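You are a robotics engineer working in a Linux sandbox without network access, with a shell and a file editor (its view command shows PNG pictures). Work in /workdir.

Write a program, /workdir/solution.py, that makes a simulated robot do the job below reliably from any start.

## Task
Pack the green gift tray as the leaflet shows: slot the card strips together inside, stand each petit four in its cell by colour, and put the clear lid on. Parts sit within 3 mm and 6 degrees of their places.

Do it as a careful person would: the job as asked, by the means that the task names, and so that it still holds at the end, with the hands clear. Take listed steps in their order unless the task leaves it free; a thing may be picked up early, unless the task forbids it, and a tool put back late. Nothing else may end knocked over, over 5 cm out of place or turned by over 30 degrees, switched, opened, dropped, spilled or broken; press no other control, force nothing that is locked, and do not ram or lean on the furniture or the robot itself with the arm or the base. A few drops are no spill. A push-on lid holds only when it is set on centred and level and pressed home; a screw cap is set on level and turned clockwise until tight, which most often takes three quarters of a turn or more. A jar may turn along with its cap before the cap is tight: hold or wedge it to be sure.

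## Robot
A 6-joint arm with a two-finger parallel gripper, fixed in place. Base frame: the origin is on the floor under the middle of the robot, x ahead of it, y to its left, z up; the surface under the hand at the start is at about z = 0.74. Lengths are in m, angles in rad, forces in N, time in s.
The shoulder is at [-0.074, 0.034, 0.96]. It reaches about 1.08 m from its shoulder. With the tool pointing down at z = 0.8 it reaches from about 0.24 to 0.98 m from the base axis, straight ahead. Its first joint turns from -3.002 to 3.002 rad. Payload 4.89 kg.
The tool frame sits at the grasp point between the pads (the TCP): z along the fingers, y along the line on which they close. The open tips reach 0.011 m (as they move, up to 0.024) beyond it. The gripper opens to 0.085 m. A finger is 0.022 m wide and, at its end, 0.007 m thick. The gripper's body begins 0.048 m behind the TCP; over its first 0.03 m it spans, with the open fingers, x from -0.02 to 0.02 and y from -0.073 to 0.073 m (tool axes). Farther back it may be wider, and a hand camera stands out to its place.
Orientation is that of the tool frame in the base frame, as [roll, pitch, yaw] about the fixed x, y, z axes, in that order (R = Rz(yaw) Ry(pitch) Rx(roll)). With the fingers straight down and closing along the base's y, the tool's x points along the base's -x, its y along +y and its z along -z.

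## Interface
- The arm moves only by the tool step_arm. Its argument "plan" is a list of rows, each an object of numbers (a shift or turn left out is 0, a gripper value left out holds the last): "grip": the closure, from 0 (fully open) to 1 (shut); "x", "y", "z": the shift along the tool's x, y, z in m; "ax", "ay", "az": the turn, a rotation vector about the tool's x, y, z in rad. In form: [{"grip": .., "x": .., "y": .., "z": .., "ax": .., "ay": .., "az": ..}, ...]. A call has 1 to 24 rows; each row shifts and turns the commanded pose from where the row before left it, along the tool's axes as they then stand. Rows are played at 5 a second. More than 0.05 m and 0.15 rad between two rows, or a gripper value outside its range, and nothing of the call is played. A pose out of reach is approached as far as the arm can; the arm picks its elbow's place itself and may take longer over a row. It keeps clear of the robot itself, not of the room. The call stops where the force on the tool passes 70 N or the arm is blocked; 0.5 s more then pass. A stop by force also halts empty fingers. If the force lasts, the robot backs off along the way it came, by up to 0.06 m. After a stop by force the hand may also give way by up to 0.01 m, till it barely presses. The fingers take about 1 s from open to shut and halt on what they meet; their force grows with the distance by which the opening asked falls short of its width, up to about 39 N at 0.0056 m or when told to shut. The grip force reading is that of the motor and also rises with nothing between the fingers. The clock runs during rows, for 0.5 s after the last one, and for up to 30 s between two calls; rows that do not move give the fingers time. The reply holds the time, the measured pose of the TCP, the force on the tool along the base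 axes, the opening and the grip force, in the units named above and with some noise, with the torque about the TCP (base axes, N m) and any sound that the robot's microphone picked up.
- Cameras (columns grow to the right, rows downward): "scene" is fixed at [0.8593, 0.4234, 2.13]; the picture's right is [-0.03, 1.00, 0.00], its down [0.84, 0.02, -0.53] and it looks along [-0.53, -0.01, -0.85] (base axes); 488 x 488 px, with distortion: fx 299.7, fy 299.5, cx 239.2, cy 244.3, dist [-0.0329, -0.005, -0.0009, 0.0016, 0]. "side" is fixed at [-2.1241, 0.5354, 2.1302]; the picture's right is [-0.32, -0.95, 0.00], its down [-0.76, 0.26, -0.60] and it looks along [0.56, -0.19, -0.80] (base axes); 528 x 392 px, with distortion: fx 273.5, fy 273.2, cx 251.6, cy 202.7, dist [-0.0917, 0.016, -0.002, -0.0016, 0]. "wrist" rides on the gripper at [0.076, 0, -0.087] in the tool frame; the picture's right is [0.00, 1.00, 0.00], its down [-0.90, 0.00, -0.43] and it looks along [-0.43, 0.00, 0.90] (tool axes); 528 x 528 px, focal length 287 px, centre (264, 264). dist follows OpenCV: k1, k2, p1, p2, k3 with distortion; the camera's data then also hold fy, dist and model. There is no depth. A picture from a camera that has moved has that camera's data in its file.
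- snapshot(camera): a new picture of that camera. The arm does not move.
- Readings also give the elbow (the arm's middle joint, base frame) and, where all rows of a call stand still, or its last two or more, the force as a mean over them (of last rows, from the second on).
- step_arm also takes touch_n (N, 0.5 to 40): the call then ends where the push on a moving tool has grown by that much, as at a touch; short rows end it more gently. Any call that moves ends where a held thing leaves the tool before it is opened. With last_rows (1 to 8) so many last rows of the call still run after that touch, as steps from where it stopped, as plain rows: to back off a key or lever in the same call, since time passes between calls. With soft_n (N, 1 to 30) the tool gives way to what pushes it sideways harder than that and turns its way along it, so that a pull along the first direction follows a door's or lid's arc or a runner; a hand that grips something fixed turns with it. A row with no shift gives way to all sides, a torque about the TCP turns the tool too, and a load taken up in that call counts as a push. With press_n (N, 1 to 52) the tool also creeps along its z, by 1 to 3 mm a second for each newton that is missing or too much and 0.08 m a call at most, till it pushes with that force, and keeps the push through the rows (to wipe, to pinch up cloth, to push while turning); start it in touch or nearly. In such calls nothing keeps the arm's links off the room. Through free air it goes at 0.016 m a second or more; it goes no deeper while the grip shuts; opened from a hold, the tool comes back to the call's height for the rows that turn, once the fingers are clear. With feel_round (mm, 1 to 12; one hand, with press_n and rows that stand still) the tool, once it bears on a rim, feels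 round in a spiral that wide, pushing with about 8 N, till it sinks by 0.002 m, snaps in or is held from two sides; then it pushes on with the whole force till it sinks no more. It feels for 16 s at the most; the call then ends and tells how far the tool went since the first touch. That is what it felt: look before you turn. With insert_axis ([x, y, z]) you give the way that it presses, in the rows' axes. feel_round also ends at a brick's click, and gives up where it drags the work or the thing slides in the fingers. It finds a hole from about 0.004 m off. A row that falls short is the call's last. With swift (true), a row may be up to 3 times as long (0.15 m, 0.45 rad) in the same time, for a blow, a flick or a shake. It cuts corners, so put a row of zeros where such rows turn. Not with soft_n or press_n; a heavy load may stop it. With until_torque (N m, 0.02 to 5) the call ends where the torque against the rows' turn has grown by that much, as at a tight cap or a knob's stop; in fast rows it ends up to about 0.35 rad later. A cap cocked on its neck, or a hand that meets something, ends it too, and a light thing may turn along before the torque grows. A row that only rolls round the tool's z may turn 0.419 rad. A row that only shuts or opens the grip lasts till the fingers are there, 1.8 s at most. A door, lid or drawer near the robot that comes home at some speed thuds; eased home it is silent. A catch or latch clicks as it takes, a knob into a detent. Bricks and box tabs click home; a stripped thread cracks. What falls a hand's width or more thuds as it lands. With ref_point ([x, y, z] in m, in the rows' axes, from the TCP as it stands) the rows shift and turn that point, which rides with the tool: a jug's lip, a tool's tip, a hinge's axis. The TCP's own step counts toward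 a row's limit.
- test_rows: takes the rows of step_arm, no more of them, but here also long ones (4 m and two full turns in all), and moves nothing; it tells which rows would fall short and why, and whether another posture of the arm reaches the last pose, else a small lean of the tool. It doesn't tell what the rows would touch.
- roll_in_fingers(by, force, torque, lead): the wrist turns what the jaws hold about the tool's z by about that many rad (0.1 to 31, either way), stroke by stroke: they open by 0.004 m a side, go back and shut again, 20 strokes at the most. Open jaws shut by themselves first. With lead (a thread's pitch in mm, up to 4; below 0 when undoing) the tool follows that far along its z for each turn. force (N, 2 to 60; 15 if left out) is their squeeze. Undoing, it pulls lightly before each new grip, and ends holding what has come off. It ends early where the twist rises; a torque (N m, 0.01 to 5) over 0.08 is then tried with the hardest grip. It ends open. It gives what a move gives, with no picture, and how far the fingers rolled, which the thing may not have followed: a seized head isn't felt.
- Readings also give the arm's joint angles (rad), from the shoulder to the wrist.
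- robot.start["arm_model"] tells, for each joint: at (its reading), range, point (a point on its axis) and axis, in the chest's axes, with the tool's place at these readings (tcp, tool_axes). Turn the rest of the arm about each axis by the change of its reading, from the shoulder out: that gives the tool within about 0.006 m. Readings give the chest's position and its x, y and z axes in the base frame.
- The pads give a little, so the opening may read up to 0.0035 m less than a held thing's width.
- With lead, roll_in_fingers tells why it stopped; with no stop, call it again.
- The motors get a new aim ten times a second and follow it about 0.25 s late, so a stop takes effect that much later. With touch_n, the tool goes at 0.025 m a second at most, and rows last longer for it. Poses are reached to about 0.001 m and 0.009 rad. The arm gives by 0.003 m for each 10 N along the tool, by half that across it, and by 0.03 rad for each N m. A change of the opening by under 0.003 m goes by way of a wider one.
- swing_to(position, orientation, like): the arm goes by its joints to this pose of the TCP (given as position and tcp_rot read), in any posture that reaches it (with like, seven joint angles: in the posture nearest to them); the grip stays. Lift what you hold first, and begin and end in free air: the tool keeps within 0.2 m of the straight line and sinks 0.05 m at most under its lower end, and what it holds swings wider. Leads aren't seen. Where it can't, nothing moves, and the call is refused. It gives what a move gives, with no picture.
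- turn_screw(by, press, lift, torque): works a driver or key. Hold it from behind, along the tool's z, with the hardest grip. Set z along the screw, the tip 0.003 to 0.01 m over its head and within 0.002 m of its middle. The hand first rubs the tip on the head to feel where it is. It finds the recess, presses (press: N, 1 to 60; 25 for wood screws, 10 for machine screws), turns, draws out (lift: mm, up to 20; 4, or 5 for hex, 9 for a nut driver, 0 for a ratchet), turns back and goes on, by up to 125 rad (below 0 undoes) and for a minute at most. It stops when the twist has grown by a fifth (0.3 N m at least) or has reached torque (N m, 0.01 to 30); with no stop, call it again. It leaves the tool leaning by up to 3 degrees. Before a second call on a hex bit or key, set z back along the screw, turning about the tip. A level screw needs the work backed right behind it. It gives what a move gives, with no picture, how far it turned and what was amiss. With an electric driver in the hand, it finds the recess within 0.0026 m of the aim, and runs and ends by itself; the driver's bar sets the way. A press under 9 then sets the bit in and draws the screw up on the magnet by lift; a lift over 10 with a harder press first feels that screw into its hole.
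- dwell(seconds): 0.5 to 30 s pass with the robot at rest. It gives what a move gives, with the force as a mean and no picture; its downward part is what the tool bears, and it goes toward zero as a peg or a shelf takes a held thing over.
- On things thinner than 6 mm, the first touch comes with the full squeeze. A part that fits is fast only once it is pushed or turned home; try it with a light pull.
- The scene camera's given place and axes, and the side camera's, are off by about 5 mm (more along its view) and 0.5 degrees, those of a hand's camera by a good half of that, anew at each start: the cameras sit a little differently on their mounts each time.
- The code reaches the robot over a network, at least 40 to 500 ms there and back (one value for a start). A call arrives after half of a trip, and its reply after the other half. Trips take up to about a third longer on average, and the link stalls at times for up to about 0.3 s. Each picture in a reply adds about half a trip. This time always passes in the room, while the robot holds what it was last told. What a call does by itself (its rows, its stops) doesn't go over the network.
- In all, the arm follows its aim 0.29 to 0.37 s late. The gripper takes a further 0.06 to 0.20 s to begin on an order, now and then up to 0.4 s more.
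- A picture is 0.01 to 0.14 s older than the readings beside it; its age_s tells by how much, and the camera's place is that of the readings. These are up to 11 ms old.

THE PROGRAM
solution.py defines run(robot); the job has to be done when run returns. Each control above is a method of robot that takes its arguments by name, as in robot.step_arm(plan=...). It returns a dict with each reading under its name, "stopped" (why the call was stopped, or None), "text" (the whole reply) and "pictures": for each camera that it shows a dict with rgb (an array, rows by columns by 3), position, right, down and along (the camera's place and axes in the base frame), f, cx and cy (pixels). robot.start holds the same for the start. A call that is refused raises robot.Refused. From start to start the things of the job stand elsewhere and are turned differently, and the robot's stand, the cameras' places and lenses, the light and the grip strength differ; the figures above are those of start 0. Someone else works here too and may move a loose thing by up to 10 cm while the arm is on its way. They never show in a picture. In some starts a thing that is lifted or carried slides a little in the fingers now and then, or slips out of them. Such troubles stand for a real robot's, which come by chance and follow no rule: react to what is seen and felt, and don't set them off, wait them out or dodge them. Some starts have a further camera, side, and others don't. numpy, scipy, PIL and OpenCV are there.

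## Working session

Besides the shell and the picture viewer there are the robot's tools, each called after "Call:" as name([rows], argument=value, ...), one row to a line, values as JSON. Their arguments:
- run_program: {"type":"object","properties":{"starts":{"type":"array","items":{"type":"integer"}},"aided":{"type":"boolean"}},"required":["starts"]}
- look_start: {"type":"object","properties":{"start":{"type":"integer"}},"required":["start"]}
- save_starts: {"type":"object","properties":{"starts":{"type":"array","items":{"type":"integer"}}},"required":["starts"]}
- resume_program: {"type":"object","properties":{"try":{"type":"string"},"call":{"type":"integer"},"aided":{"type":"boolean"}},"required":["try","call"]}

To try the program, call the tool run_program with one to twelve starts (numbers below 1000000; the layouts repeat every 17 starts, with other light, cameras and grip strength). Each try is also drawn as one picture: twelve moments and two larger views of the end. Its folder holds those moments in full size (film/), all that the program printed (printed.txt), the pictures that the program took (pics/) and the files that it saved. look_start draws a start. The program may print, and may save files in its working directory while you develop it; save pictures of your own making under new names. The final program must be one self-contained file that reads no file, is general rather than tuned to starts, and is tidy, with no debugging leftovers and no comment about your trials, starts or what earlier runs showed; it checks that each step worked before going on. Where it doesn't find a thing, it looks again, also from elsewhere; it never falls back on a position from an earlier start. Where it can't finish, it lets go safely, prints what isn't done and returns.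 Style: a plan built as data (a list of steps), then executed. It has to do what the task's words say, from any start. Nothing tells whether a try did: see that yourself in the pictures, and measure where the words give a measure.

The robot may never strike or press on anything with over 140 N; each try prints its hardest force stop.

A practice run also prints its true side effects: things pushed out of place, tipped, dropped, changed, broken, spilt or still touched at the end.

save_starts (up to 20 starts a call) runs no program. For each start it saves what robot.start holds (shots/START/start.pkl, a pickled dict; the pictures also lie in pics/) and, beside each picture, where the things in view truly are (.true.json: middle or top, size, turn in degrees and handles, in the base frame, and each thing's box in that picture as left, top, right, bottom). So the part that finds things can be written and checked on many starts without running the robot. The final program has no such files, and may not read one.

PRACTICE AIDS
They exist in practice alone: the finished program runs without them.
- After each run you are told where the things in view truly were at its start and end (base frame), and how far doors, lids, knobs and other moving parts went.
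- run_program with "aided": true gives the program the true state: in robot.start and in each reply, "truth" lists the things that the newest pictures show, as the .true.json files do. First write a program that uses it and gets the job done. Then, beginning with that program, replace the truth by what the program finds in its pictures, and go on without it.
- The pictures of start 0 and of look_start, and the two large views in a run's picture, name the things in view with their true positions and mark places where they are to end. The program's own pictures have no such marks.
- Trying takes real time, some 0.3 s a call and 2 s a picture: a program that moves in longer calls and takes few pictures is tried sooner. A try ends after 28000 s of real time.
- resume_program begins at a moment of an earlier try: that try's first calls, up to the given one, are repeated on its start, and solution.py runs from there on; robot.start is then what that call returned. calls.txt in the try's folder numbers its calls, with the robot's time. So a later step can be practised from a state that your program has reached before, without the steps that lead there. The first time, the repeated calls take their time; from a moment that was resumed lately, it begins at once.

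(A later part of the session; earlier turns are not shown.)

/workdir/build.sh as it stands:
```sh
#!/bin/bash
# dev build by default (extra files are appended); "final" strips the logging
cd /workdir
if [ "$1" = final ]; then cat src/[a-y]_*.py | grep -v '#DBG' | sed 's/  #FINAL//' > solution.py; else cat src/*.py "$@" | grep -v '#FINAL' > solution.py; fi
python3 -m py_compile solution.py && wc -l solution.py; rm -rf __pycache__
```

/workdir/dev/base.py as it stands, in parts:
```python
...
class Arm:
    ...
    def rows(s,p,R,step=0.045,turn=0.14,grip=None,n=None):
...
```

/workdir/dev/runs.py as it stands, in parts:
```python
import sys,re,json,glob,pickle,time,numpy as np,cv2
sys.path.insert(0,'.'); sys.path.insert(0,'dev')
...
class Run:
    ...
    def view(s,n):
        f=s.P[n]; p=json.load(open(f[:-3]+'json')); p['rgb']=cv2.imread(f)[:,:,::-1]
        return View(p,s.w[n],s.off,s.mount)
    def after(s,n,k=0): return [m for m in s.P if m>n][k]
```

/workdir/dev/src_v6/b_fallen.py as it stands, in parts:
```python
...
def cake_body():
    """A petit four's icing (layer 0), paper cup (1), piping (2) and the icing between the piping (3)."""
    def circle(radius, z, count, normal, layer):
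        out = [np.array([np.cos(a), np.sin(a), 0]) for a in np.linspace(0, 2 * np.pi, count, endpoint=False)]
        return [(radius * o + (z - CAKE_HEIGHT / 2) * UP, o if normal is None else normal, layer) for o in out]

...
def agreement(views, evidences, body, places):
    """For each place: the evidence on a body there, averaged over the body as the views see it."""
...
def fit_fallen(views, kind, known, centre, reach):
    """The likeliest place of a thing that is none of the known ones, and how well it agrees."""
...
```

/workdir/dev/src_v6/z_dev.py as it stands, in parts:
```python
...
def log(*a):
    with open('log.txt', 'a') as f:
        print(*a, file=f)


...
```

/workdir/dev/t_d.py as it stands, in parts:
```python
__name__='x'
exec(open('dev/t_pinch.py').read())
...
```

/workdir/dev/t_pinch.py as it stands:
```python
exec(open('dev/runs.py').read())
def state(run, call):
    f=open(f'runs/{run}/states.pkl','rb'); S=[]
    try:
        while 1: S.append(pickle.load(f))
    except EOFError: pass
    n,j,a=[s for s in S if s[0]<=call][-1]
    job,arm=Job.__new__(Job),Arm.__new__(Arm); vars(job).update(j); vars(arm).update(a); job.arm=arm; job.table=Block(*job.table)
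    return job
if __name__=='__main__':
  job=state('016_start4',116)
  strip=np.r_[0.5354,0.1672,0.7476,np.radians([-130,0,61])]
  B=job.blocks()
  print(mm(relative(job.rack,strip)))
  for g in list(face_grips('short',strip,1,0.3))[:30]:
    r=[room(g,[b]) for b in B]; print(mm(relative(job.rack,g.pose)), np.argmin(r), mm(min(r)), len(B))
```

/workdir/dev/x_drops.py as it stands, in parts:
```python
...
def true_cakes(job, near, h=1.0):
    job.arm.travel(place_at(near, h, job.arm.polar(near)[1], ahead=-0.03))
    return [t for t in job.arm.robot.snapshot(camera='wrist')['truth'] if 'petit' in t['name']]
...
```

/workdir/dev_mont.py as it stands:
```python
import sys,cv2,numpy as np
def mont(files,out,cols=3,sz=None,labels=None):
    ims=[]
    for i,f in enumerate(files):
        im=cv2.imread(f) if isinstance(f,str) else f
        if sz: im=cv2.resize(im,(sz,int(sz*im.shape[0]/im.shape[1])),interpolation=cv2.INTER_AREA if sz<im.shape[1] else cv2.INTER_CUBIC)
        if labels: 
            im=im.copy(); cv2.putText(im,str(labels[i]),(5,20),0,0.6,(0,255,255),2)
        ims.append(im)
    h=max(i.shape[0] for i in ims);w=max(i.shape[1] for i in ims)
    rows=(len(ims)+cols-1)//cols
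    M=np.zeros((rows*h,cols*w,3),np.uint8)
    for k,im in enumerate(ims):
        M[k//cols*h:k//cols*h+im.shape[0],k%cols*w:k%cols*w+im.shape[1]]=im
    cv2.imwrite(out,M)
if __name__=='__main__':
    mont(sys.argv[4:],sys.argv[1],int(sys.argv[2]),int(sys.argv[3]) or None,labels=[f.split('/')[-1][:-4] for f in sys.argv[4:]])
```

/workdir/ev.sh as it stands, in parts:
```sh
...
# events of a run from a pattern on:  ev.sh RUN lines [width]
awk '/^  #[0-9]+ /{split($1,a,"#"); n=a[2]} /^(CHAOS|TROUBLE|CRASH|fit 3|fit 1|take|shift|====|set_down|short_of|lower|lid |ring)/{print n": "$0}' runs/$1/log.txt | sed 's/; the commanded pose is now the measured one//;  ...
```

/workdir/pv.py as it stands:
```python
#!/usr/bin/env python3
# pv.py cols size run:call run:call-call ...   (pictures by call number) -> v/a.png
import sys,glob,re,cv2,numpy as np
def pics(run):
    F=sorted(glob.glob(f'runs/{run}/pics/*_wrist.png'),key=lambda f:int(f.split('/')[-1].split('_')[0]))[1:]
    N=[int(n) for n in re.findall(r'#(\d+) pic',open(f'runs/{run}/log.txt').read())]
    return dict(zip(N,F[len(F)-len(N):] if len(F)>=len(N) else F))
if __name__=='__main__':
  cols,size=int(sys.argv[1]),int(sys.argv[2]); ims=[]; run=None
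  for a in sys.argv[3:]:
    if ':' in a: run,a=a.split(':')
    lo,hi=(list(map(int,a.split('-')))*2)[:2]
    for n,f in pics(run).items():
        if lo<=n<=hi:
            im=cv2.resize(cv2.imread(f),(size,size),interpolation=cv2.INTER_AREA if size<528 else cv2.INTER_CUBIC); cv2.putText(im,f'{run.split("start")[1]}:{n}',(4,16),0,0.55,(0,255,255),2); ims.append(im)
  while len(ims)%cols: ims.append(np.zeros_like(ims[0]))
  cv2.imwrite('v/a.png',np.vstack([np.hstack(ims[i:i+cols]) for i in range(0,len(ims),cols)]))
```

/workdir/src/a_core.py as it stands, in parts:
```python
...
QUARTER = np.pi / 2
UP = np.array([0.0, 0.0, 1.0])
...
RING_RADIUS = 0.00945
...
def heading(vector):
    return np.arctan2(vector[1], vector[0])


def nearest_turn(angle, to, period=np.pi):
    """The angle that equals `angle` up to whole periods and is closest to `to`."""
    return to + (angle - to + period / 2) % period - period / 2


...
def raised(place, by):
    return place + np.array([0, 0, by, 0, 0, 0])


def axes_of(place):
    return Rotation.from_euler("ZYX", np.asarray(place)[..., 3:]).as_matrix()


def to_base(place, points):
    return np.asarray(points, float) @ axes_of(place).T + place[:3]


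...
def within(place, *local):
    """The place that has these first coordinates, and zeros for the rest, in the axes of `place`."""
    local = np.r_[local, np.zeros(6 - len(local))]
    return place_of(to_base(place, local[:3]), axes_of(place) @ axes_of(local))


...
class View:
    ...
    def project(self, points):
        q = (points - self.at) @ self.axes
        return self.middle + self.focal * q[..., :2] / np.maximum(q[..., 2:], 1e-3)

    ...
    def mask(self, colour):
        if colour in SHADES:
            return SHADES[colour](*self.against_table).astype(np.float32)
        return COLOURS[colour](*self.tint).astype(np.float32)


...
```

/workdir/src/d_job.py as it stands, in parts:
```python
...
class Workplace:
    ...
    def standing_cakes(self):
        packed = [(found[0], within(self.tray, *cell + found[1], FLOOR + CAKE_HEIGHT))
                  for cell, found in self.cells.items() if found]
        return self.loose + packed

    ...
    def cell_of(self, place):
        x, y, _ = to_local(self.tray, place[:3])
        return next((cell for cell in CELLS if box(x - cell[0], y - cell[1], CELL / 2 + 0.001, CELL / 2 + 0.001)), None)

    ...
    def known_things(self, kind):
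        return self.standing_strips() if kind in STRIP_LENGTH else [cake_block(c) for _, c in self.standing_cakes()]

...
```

```bash
cd /workdir; for s in 10 16 3 7 8 15; do echo -n "$s: "; grep -E '^(DROP|lost|TROUBLE)' runs/040_start$s/log.txt | sed 's/DROP //; s/in tray //; s/TROUBLE /T:/' | cut -c1-70 | tr '\n' '|'; echo; done
```

```text
10: T:a pose is out of reach|227 brown v 0.015 z 0.865 [-295.5, -129.6, 21.0] tilt 0|T:stopped in row 7: the held thing left the tool; the commanded pose i|279 brown v 0.0 z 0.83 [44.5, -12.8, 47.0] tilt 0|322 green v 0.03 z 0.85 [-112.3, -20.7, 20.0] tilt 91|365 pink v 0.0 z 0.865 [-20.4, -237.1, 60.0] tilt 0|408 brown v 0.03 z 0.85 [6.9, -5.1, 48.0] tilt 0|lost|lost|
16: 202 green v 0.03 z 0.83 [-24.7, 29.3, 21.0] tilt 0|lost|lost|278 pink v 0.015 z 0.865 [-313.1, 40.7, 21.0] tilt 0|T:the fingers met something on the way down|310 pink v 0.03 z 0.865 [68.5, -125.0, 60.0] tilt 158|T:the fingers met something on the way down|lost|381 brown v 0.03 z 0.85 [-75.0, 29.7, 20.0] tilt 91|
3: 202 green v 0.03 z 0.85 [66.5, -29.1, 20.0] tilt 91|245 brown v 0.0 z 0.85 [-170.2, 29.7, 17.0] tilt 96|T:the petit four is not where it was|314 pink v 0.015 z 0.865 [-11.5, -71.3, 16.0] tilt 91|357 green v 0.015 z 0.865 [63.9, -74.9, 16.0] tilt 91|400 pink v 0.015 z 0.865 [-130.9, -151.5, 60.0] tilt 0|T:a pose is out of reach|lost|479 pink v 0.015 z 0.83 [-33.8, -22.7, 20.0] tilt 91|
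7: 201 pink v 0.015 z 0.865 [-305.7, -115.4, 20.0] tilt 91|244 brown v 0.03 z 0.85 [-62.6, 31.0, 21.0] tilt 158|287 pink v 0.0 z 0.865 [-25.9, -28.3, 20.0] tilt 91|348 green v 0.0 z 0.865 [-364.9, 17.6, 20.0] tilt 91|391 green v 0.0 z 0.83 [-61.7, -85.6, 17.0] tilt 158|T:the petit four is not where it was|lost|456 brown v 0.015 z 0.85 [23.7, -25.7, 20.0] tilt 91|lost|
8: 202 brown v 0.0 z 0.865 [-175.6, 110.9, 17.0] tilt 0|224 green v 0.0 z 0.865 [-122.4, -18.2, 21.0] tilt 0|246 pink v 0.0 z 0.865 [216.6, 115.0, 16.0] tilt 91|T:the petit four is not where it was|313 pink v 0.0 z 0.865 [-124.8, 30.9, 20.0] tilt 91|356 brown v 0.03 z 0.83 [-29.5, 26.5, 20.0] tilt 91|lost|417 brown v 0.0 z 0.85 [-24.1, -18.3, 20.0] tilt 91|lost|
15: 205 brown v 0.0 z 0.865 [-323.8, -17.2, 20.0] tilt 91|248 brown v 0.0 z 0.83 [108.8, 20.5, 20.0] tilt 91|292 pink v 0.0 z 0.865 [-306.8, -91.0, 21.0] tilt 158|353 brown v 0.015 z 0.865 [-338.6, -7.8, 20.0] tilt 91|396 pink v 0.015 z 0.85 [9.3, -31.3, 20.0] tilt 91|439 green v 0.015 z 0.865 [-301.1, 3.7, 20.0] tilt 91|lost|lost|lost|
```

```bash
cd /workdir && ./build.sh && cat dev/runs.py | head -8 && cat > dev/t_cakes.py <<'EOF'
__name__='x'
exec(open('dev/t_pinch.py').read())
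import sys,glob,multiprocessing as mp
def cases():
    out=[]
    for f in sorted(glob.glob('runs/0[4-9]*/drops.pkl')):
        run=f.split('/')[1]; h=open(f,'rb')
        while 1:
            try: out.append((run,*pickle.load(h)))
            except EOFError: break
    return out
def load(c):
    run,n,colour,t,spot=c; R=Run(run); job=state(run,n); job.missed=[]
    V=[R.view(R.after(n,k)) for k in range(9)]
    for v in V: v.table=job.table
    return job,V
def errs(t,p):
    ax=axes_of(p)[:,2]; e=(p[:3]+0.002*ax-t['centre'])*1e3; tilt=np.degrees(np.arccos(ax[2]))
    dy=np.degrees(nearest_turn(heading(ax)-np.radians(t['yaw'])-QUARTER,0)) if abs(t.get('tilt',0)-90)<10 else 0
    return e,tilt-t.get('tilt',0),dy,np.degrees(heading(ax))
def one(c):
    run,n,colour,t,spot=c; job,V=load(c); s=f"{run[9:]:>2}:{n} {colour:5} {'cell' if job.cell_of(np.array(t['centre'])) else '    '} z{t['centre'][2]*1e3:.0f} t{t.get('tilt',0):3}"; P=[]
    for views,reach in SETS(V):
        p,sc=FIT(job,views,colour,spot,reach); e,dt,dy,h=errs(t,p); P.append(p)
        s+=f" | {sc:.3f} e{np.hypot(*e[:2]):4.1f} z{e[2]:5.1f} t{dt:4.0f} y{dy:4.0f} h{h:4.0f}"
    return s,P
def SETS(V): return [(V[:3],0.04),(V[3:6],0.04),(V[6:],0.04)]
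def FIT(job,views,colour,spot,reach): return fit_fallen(views,colour,job.known_things(colour),spot,reach)
def main():
    C=cases(); t0=time.time()
    with mp.Pool(8) as pool: R=pool.map(one,C)
    for s,_ in R: print(s)
    pickle.dump([p for _,p in R],open('/tmp/fits.pkl','wb')); print(round(time.time()-t0))
EOF
cat > /tmp/t1.py <<'EOF'
exec(open('dev/t_cakes.py').read().replace("__name__='x'","N=__name__; __name__='x'").replace("import sys,","__name__=N\nimport sys,"))
main()
EOF
nproc; OMP_NUM_THREADS=1 python3 /tmp/t1.py
```

```text
1856 solution.py
import sys,re,json,glob,pickle,time,numpy as np,cv2
sys.path.insert(0,'.'); sys.path.insert(0,'dev')
from pv import pics
from dev_mont import mont
np.set_printoptions(suppress=True,linewidth=200)
exec(''.join(open(f).read() for f in sorted(glob.glob('src/[a-y]_*.py'))))
def mm(v): return None if v is None else np.round(np.asarray(v,float)*1000,1).tolist()
def log(*a): pass
2
10:279 brown cell z787 t  0 | 0.092 e 0.5 z  1.2 t   4 y   0 h  11 | -0.008 e 2.1 z  2.6 t 110 y   0 h -63 | 0.222 e 0.3 z  2.1 t   3 y   0 h 129
10:322 green cell z760 t 91 | 0.048 e12.2 z  4.2 t  14 y   4 h 125 | 0.031 e12.8 z  4.3 t  19 y  -0 h 121 | 0.082 e 0.8 z -1.1 t   2 y  -0 h -59
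10:365 pink       z800 t  0 | 0.173 e 1.0 z  0.7 t   3 y   0 h  17 | 0.196 e 0.3 z  0.6 t   1 y   0 h 158 | 0.238 e 0.2 z  0.8 t   2 y   0 h 178
10:408 brown cell z788 t  0 | 0.105 e 1.7 z  0.4 t   9 y   0 h  17 | 0.091 e37.3 z -0.0 t   4 y   0 h -96 | 0.219 e 0.4 z  0.7 t   1 y   0 h-117
15:205 brown      z760 t 91 | 0.140 e 0.8 z -4.7 t  -1 y   4 h -32 | 0.128 e 0.9 z -1.7 t  -5 y   3 h -33 | 0.159 e 4.8 z -5.8 t  -1 y  -1 h 143
15:248 brown cell z760 t 91 | 0.097 e 3.0 z -4.8 t  10 y -13 h -82 | 0.078 e 4.9 z  3.4 t -19 y  -4 h 107 | 0.136 e 4.7 z -4.8 t   1 y  -2 h -71
15:292 pink       z761 t158 | 0.118 e 1.5 z -2.4 t   1 y   0 h 170 | 0.086 e11.6 z -6.7 t -40 y   0 h-179 | 0.005 e30.4 z -8.7 t   1 y   0 h 180
15:353 brown      z760 t 91 | 0.166 e 1.3 z -3.8 t  -7 y   1 h -32 | 0.139 e 1.1 z -1.4 t  -6 y   1 h -32 | 0.173 e 0.8 z -6.0 t  -0 y   1 h -32
15:396 pink  cell z760 t 91 | 0.160 e 1.4 z -0.6 t  -4 y  -0 h  97 | 0.127 e 1.0 z -0.3 t   1 y  -3 h  94 | 0.157 e 0.6 z -3.4 t  -1 y  -1 h  96
15:439 green      z760 t 91 | 0.105 e42.9 z -6.5 t  81 y -79 h-179 | 0.077 e37.3 z -7.7 t  61 y  37 h -63 | 0.127 e46.5 z -7.9 t  72 y  33 h 113
16:310 pink       z800 t158 | 0.160 e 0.4 z -1.5 t   2 y   0 h  12 | 0.161 e 0.7 z -1.1 t   2 y   0 h  12 | 0.140 e 1.5 z-23.5 t   0 y   0 h  -6
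16:381 brown cell z760 t 91 | 0.083 e 3.2 z -2.5 t   8 y  -4 h -46 | 0.070 e 0.9 z -0.6 t   1 y  -0 h 138 | 0.140 e 5.9 z -4.7 t  -2 y  -3 h -45
 3:202 green cell z760 t 91 | 0.046 e 6.5 z -0.5 t  -9 y   1 h -45 | 0.035 e 5.9 z -3.5 t -57 y  31 h -15 | 0.085 e 1.0 z -3.9 t   0 y   2 h 136
 3:245 brown      z757 t 96 | 0.127 e 2.9 z -0.7 t -11 y  21 h 131 | 0.106 e 5.9 z  0.4 t  -2 y  23 h -47 | 0.150 e 3.4 z -3.0 t  -5 y  25 h -45
 3:314 pink       z756 t 91 | 0.180 e 1.1 z -1.9 t  -2 y   1 h   7 | 0.162 e 0.4 z -0.1 t  -1 y   2 h   8 | 0.166 e 0.4 z  0.7 t  -2 y   4 h  10
 3:357 green      z756 t 91 | 0.039 e 1.4 z -0.4 t  -4 y  -2 h 131 | 0.064 e 1.0 z  0.8 t  -1 y  -3 h 130 | 0.080 e 0.6 z  0.9 t  -0 y  -2 h 131
 3:400 pink       z800 t  0 | 0.167 e 0.4 z  0.5 t   1 y   0 h 160 | 0.216 e 0.9 z  1.0 t   1 y   0 h-127 | 0.234 e 0.5 z  1.7 t   1 y   0 h 105
 3:479 pink  cell z760 t 91 | 0.163 e 0.6 z  0.9 t   2 y  -6 h 122 | 0.136 e 1.1 z  0.6 t  -4 y  -8 h 120 | 0.165 e 0.5 z -0.0 t   1 y  -7 h 121
 7:201 pink       z760 t 91 | 0.167 e 0.8 z -2.6 t  -1 y  -0 h -56 | 0.169 e 0.6 z -1.4 t  -2 y   1 h -55 | 0.170 e 0.8 z -5.3 t   5 y  -3 h -59
 7:244 brown cell z761 t158 | -0.014 e 6.6 z  6.7 t   3 y   0 h  51 | 0.018 e 5.3 z -1.0 t  -3 y   0 h  46 | 0.054 e 6.2 z -7.4 t  17 y   0 h  20
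 7:287 pink  cell z760 t 91 | 0.139 e 0.8 z  0.2 t   3 y  -5 h -67 | 0.112 e 0.8 z -0.7 t   5 y  -2 h -64 | 0.147 e 2.2 z -5.6 t  -5 y  -4 h -66
 7:348 green      z760 t 91 | 0.049 e 0.7 z -2.7 t   7 y   2 h  56 | 0.078 e 1.2 z -2.5 t  11 y   3 h  57 | 0.103 e 0.6 z -3.2 t   1 y   1 h  55
 7:391 green      z757 t158 | -0.042 e 0.9 z -0.0 t  12 y   0 h 151 | -0.027 e 0.8 z  4.9 t  -4 y   0 h 157 | -0.019 e 1.0 z -5.0 t  13 y   0 h 128
 7:456 brown cell z760 t 91 | 0.063 e 4.2 z -5.8 t   3 y   7 h -38 | 0.053 e 5.7 z -1.1 t  -3 y   2 h -43 | 0.139 e 4.6 z -4.4 t   1 y   2 h -43
 8:246 pink       z756 t 91 | 0.104 e 1.4 z -1.1 t  -3 y   4 h  11 | 0.105 e 1.6 z -0.5 t  -4 y  -0 h   7 | 0.102 e 0.7 z -1.7 t  -2 y   4 h  11
 8:313 pink  cell z760 t 91 | 0.168 e 0.4 z  1.9 t   0 y   2 h 136 | 0.149 e 0.1 z  0.9 t   1 y   2 h 136 | 0.169 e 0.3 z  0.5 t  -1 y   3 h 137
 8:356 brown cell z760 t 91 | 0.093 e 5.3 z  4.7 t -20 y -13 h 130 | 0.088 e 5.5 z  3.3 t -16 y -14 h 129 | 0.128 e 1.0 z -5.7 t   1 y -12 h 131
 8:417 brown cell z760 t 91 | 0.087 e37.8 z -3.6 t  11 y -19 h -52 | 0.085 e40.4 z -3.3 t -22 y -15 h 132 | 0.113 e 5.3 z -2.8 t  -4 y  -1 h -34
183
```

```bash
cd /workdir && cat > /tmp/t2.py <<'EOF'
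exec(open('dev/t_cakes.py').read())
C=cases(); want=sys.argv[1:]; rows=[]
for w in want:
    c=next(c for c in C if f'{c[0][9:]}:{c[1]}'==w); job,V=load(c); row=[]
    for v in V[3:]:
        u=v.project(np.array(c[3]['centre'])).astype(int); r=44
        im=cv2.getRectSubPix(v.rgb,(2*r,2*r),(float(u[0]),float(u[1]))); im=np.clip(im*1.35,0,255).astype(np.uint8)[:,:,::-1]
        row.append(cv2.resize(im,(200,200),interpolation=cv2.INTER_CUBIC))
    cv2.putText(row[0],w,(4,16),0,0.55,(0,255,255),2); rows.append(np.hstack(row))
cv2.imwrite('v/a.png',np.vstack(rows))
EOF
python3 /tmp/t2.py 15:205 7:244 7:391 3:202 15:292 8:356 3:245
```

```text
(no output)
```

View /workdir/v/a.png

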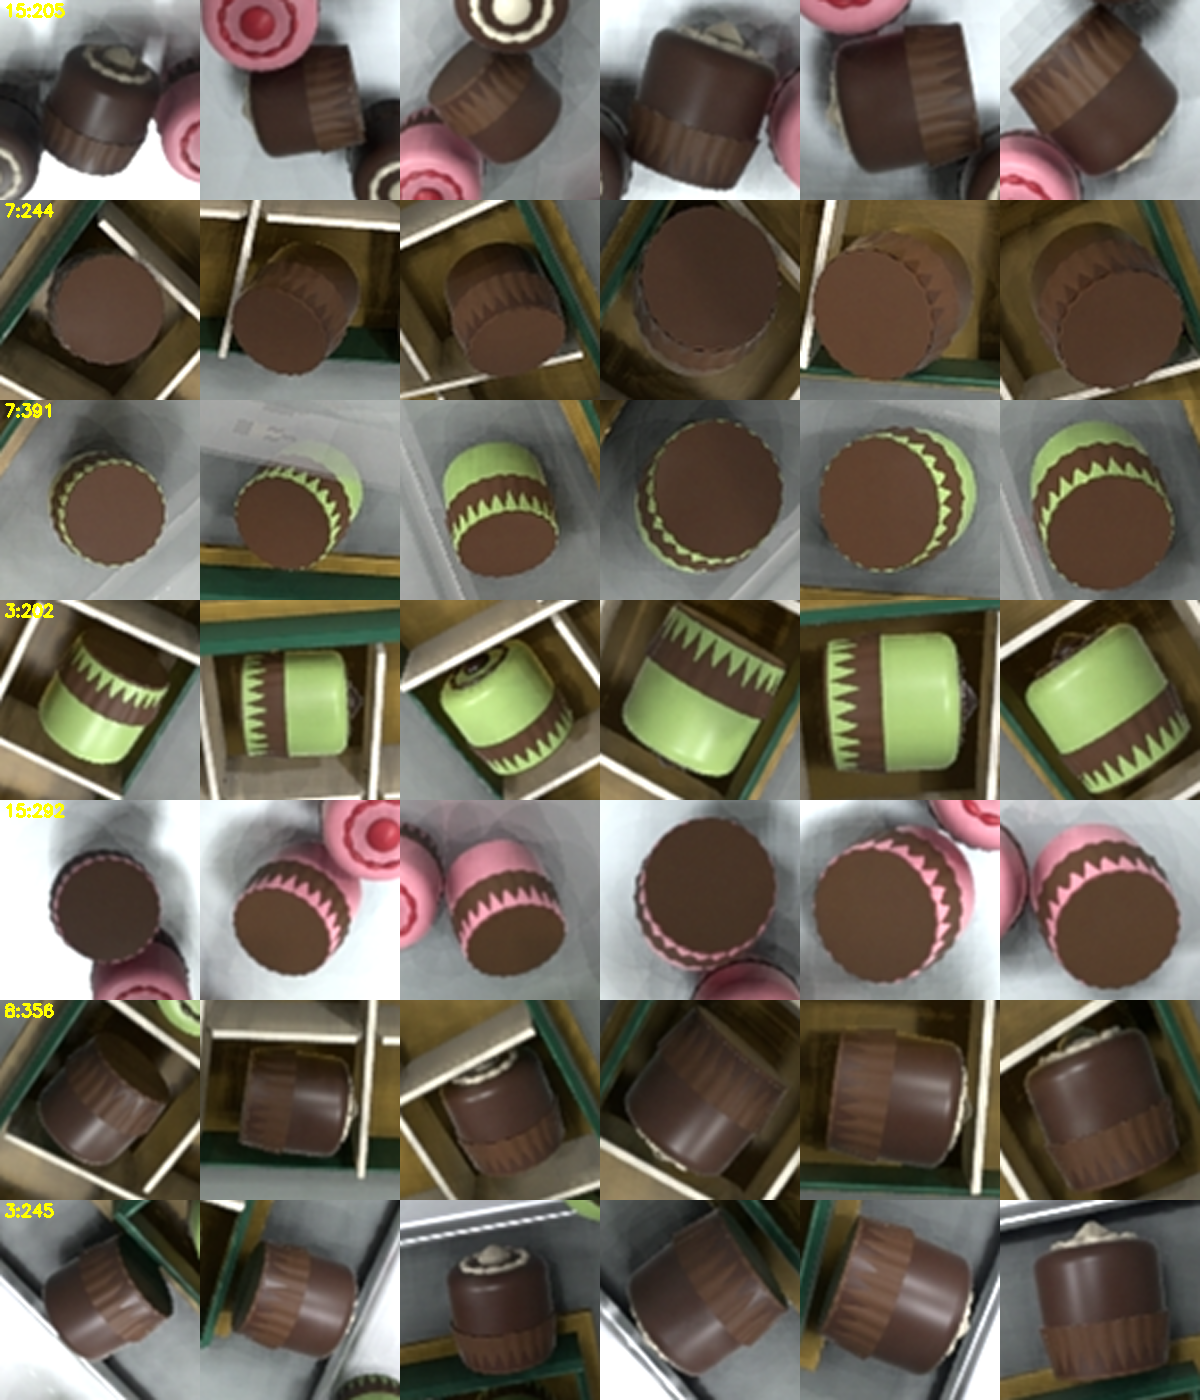

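```bash
cd /workdir && cat > dev/t_label.py <<'EOF'
exec(open('dev/t_cakes.py').read())
# truth-constrained poses
out={}
body=cake_body()
for c in cases():
    run,n,colour,t,spot=c; job,V=load(c); V=V[3:]
    E=[]
    for v in V:
        r,b,g=v.against_table; cup=((r>0.12)&(r<0.8)&(b>-0.9*r)&(b<0.1)).astype(np.float32); icing=cup if colour=='brown' else v.mask(colour)
        ev=2*np.maximum(icing,cup)-1
        E.append(np.stack([2*icing-1,ev if colour=='brown' else np.maximum(2*cup-1,0.2*ev),0*ev if colour!='brown' else 2*v.mask('card'),0*ev]))
    tilt=np.radians(t.get('tilt',0)); H=np.radians(np.arange(0,360,2.)) if abs(t.get('tilt',0)-91)>2 else np.radians(t['yaw']+np.array([90,-90]))
    P=np.array([np.r_[0,0,0,h,0,0] for h in H]); P=np.array([within(p,0,0,0,0,tilt) for p in P])
    for p in P: p[:3]=np.array(t['centre'])-0.002*axes_of(p)[:,2]
    s=agreement(V,E,body,P); out[run,n]=P[s.argmax()]
pickle.dump(out,open('dev/true_cakes.pkl','wb'))
EOF
python3 dev/t_label.py; cat > /tmp/t3.py <<'EOF'
exec(open('dev/t_cakes.py').read())
T=pickle.load(open('dev/true_cakes.pkl','rb')); ims=[]
for c in cases():
    job,V=load(c); p=T[c[0],c[1]]
    for v in (V[3],V[7]):
        u=v.project(p[:3]); r=40; k=130/(2*r)
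        im=cv2.getRectSubPix(v.rgb,(2*r,2*r),(float(u[0]),float(u[1]))); im=cv2.resize(np.clip(im*1.35,0,255).astype(np.uint8)[:,:,::-1],(130,130),interpolation=cv2.INTER_CUBIC)
        a=np.linspace(0,6.283,24)
        for rad,z,col in ((0.0163,-0.0155,(255,255,0)),(0.0163,-0.003,(0,255,255)),(RING_RADIUS,0.0155,(255,0,255))):
            for q in (v.project(to_base(p,np.c_[rad*np.cos(a),rad*np.sin(a),z+0*a]))-u+r)*k: cv2.circle(im,(int(q[0]),int(q[1])),0,col,-1)
        cv2.putText(im,f'{c[0][9:]}:{c[1]}',(2,12),0,0.4,(0,255,255),1); ims.append(im)
while len(ims)%12: ims.append(0*ims[0])
cv2.imwrite('v/a.png',np.vstack([np.hstack(ims[i:i+12]) for i in range(0,len(ims),12)]))
EOF
python3 /tmp/t3.py
```

```text
(no output)
```

View /workdir/v/a.png

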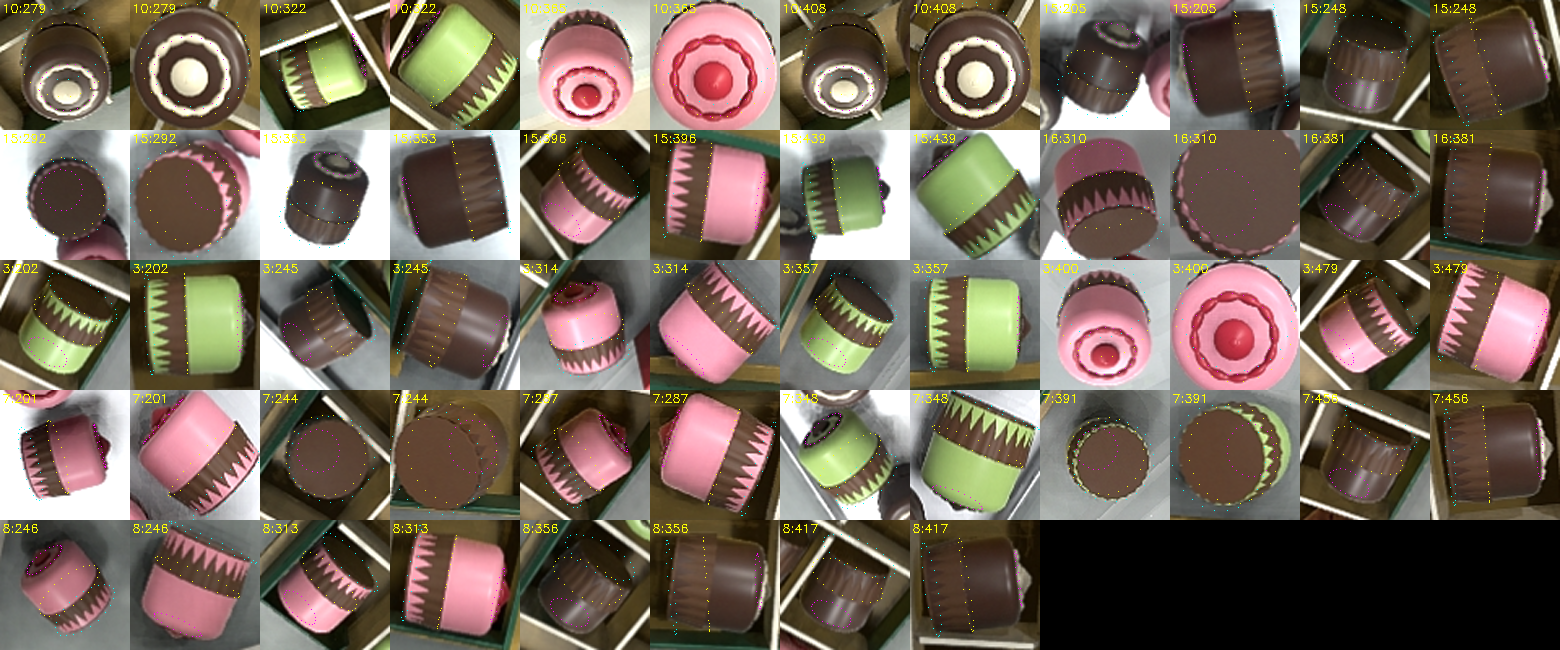

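```bash
cd /workdir && cat > /tmp/t4.py <<'EOF'
exec(open('dev/t_cakes.py').read())
T=pickle.load(open('dev/true_cakes.pkl','rb')); S={}
a=np.linspace(0,6.283,40,endpoint=False); O=np.c_[np.cos(a),np.sin(a),0*a]
def ring(rad,z,n=None): return O*rad+UP*(z-0.0155),(O if n is None else 0*O+n*UP)
for c in cases():
    job,V=load(c); p=T[c[0],c[1]]; col=c[2]; incell=job.cell_of(p) is not None and p[2]<0.77
    parts={col:[ring(.016,z) for z in (.016,.02,.024)],'cup':[ring(.016,z) for z in (.0095,.011)],'base':[ring(r,0,-1) for r in (.004,.008,.012)],'pip_'+col:[ring(.002,.0335,1),ring(.0095,.031,1)]}
    for k,v in enumerate(V):
        if k<3: continue
        r,b,g=v.against_table; F=np.dstack([r,b,np.log(g)])
        for name,L in parts.items():
            for pts,nor in L:
                P=to_base(p,pts); N=nor@axes_of(p).T; ray=v.at-P; f=(ray*N).sum(1)/np.linalg.norm(ray,axis=1); ok=(f>0.3)&((P[:,2]>0.762)|(not incell))
                u=v.project(P[ok]).round().astype(int); S.setdefault(name,[]).append(F[u[:,1],u[:,0]])
        if job.cell_of(p) is not None or 1:
            Y,X=np.indices(r.shape); m=v.on_table>0
            for q in [p]+[raised(x[1],-0.015) for x in job.standing_cakes()]:
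                u=v.project(q[:3]); m&=np.hypot(X-u[0],Y-u[1])>v.focal*0.027/np.linalg.norm(q[:3]-v.at)
            u=v.project(p[:3]); m&=np.hypot(X-u[0],Y-u[1])<70
            f=F[m]; S.setdefault('bg',[]).append(f[::max(len(f)//300,1)])
S={k:np.concatenate(v) for k,v in S.items()}; pickle.dump(S,open('/tmp/S.pkl','wb'))
cols={'bg':(170,170,170),'brown':(0,0,120),'cup':(0,140,255),'base':(0,200,200),'pink':(255,0,255),'green':(0,200,0),'pip_brown':(255,100,0),'pip_pink':(0,0,255),'pip_green':(0,0,0)}
im=np.full((640,1500,3),255,np.uint8)
for k,col in cols.items():
    s=S[k]; print(k,len(s),np.percentile(s,50,0).round(2),np.percentile(s,5,0).round(2),np.percentile(s,95,0).round(2))
    for r,b,g in s[::max(len(s)//(15000 if k=='bg' else 1200),1)]:
        cv2.circle(im,(int(300+r*400),int(150-b*400)),0 if k=='bg' else 1,col,-1)
        if r>0.05 and b<0.15: cv2.circle(im,(int(1000+np.arctan2(-b,r)*300),int(150-g*180)),0 if k=='bg' else 1,col,-1)
for x in np.arange(-.6,1.2,.2): cv2.putText(im,'%.1f'%x,(int(290+x*400),630),0,.4,(0,0,0)); cv2.putText(im,'%.1f'%(x+.2),(int(990+(x+.2)*300),630),0,.4,(0,0,0)) if x>-.4 else 0
for y in np.arange(-1.2,.4,.2): cv2.putText(im,'%.1f'%y,(5,int(154-y*400)),0,.4,(0,0,0)); cv2.putText(im,'%.1f'%(2*y),(1460,int(154-y*360)),0,.4,(0,0,0))
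cv2.imwrite('v/a.png',im)
EOF
python3 /tmp/t4.py
```

```text
bg 51463 [ 0.02 -0.01 -0.22] [-0.06 -0.8  -1.42] [0.29 0.03 0.5 ]
brown 2388 [ 0.32 -0.13 -1.11] [ 0.14 -0.57 -1.57] [ 0.43 -0.01 -0.46]
cup 4092 [ 0.34 -0.23 -0.92] [ 0.24 -0.38 -1.41] [ 0.41 -0.1  -0.57]
base 4092 [ 0.33 -0.25 -1.01] [ 0.2  -0.7  -1.57] [ 0.38 -0.11 -0.48]
pink 2261 [ 0.47  0.11 -0.18] [ 0.37  0.02 -0.83] [0.52 0.14 0.12]
green 1418 [-0.13 -0.49  0.13] [-0.16 -0.59 -0.53] [-0.04 -0.31  0.37]
pip_brown 1208 [ 0.08 -0.08  0.26] [ 0.07 -0.12 -0.48] [ 0.11 -0.05  0.47]
pip_pink 1171 [ 0.98  0.17 -1.11] [ 0.59 -0.31 -1.56] [ 1.31  0.27 -0.49]
pip_green 177 [ 0.13 -0.21 -1.27] [-0.06 -0.69 -1.56] [ 0.38 -0.02 -0.67]
```

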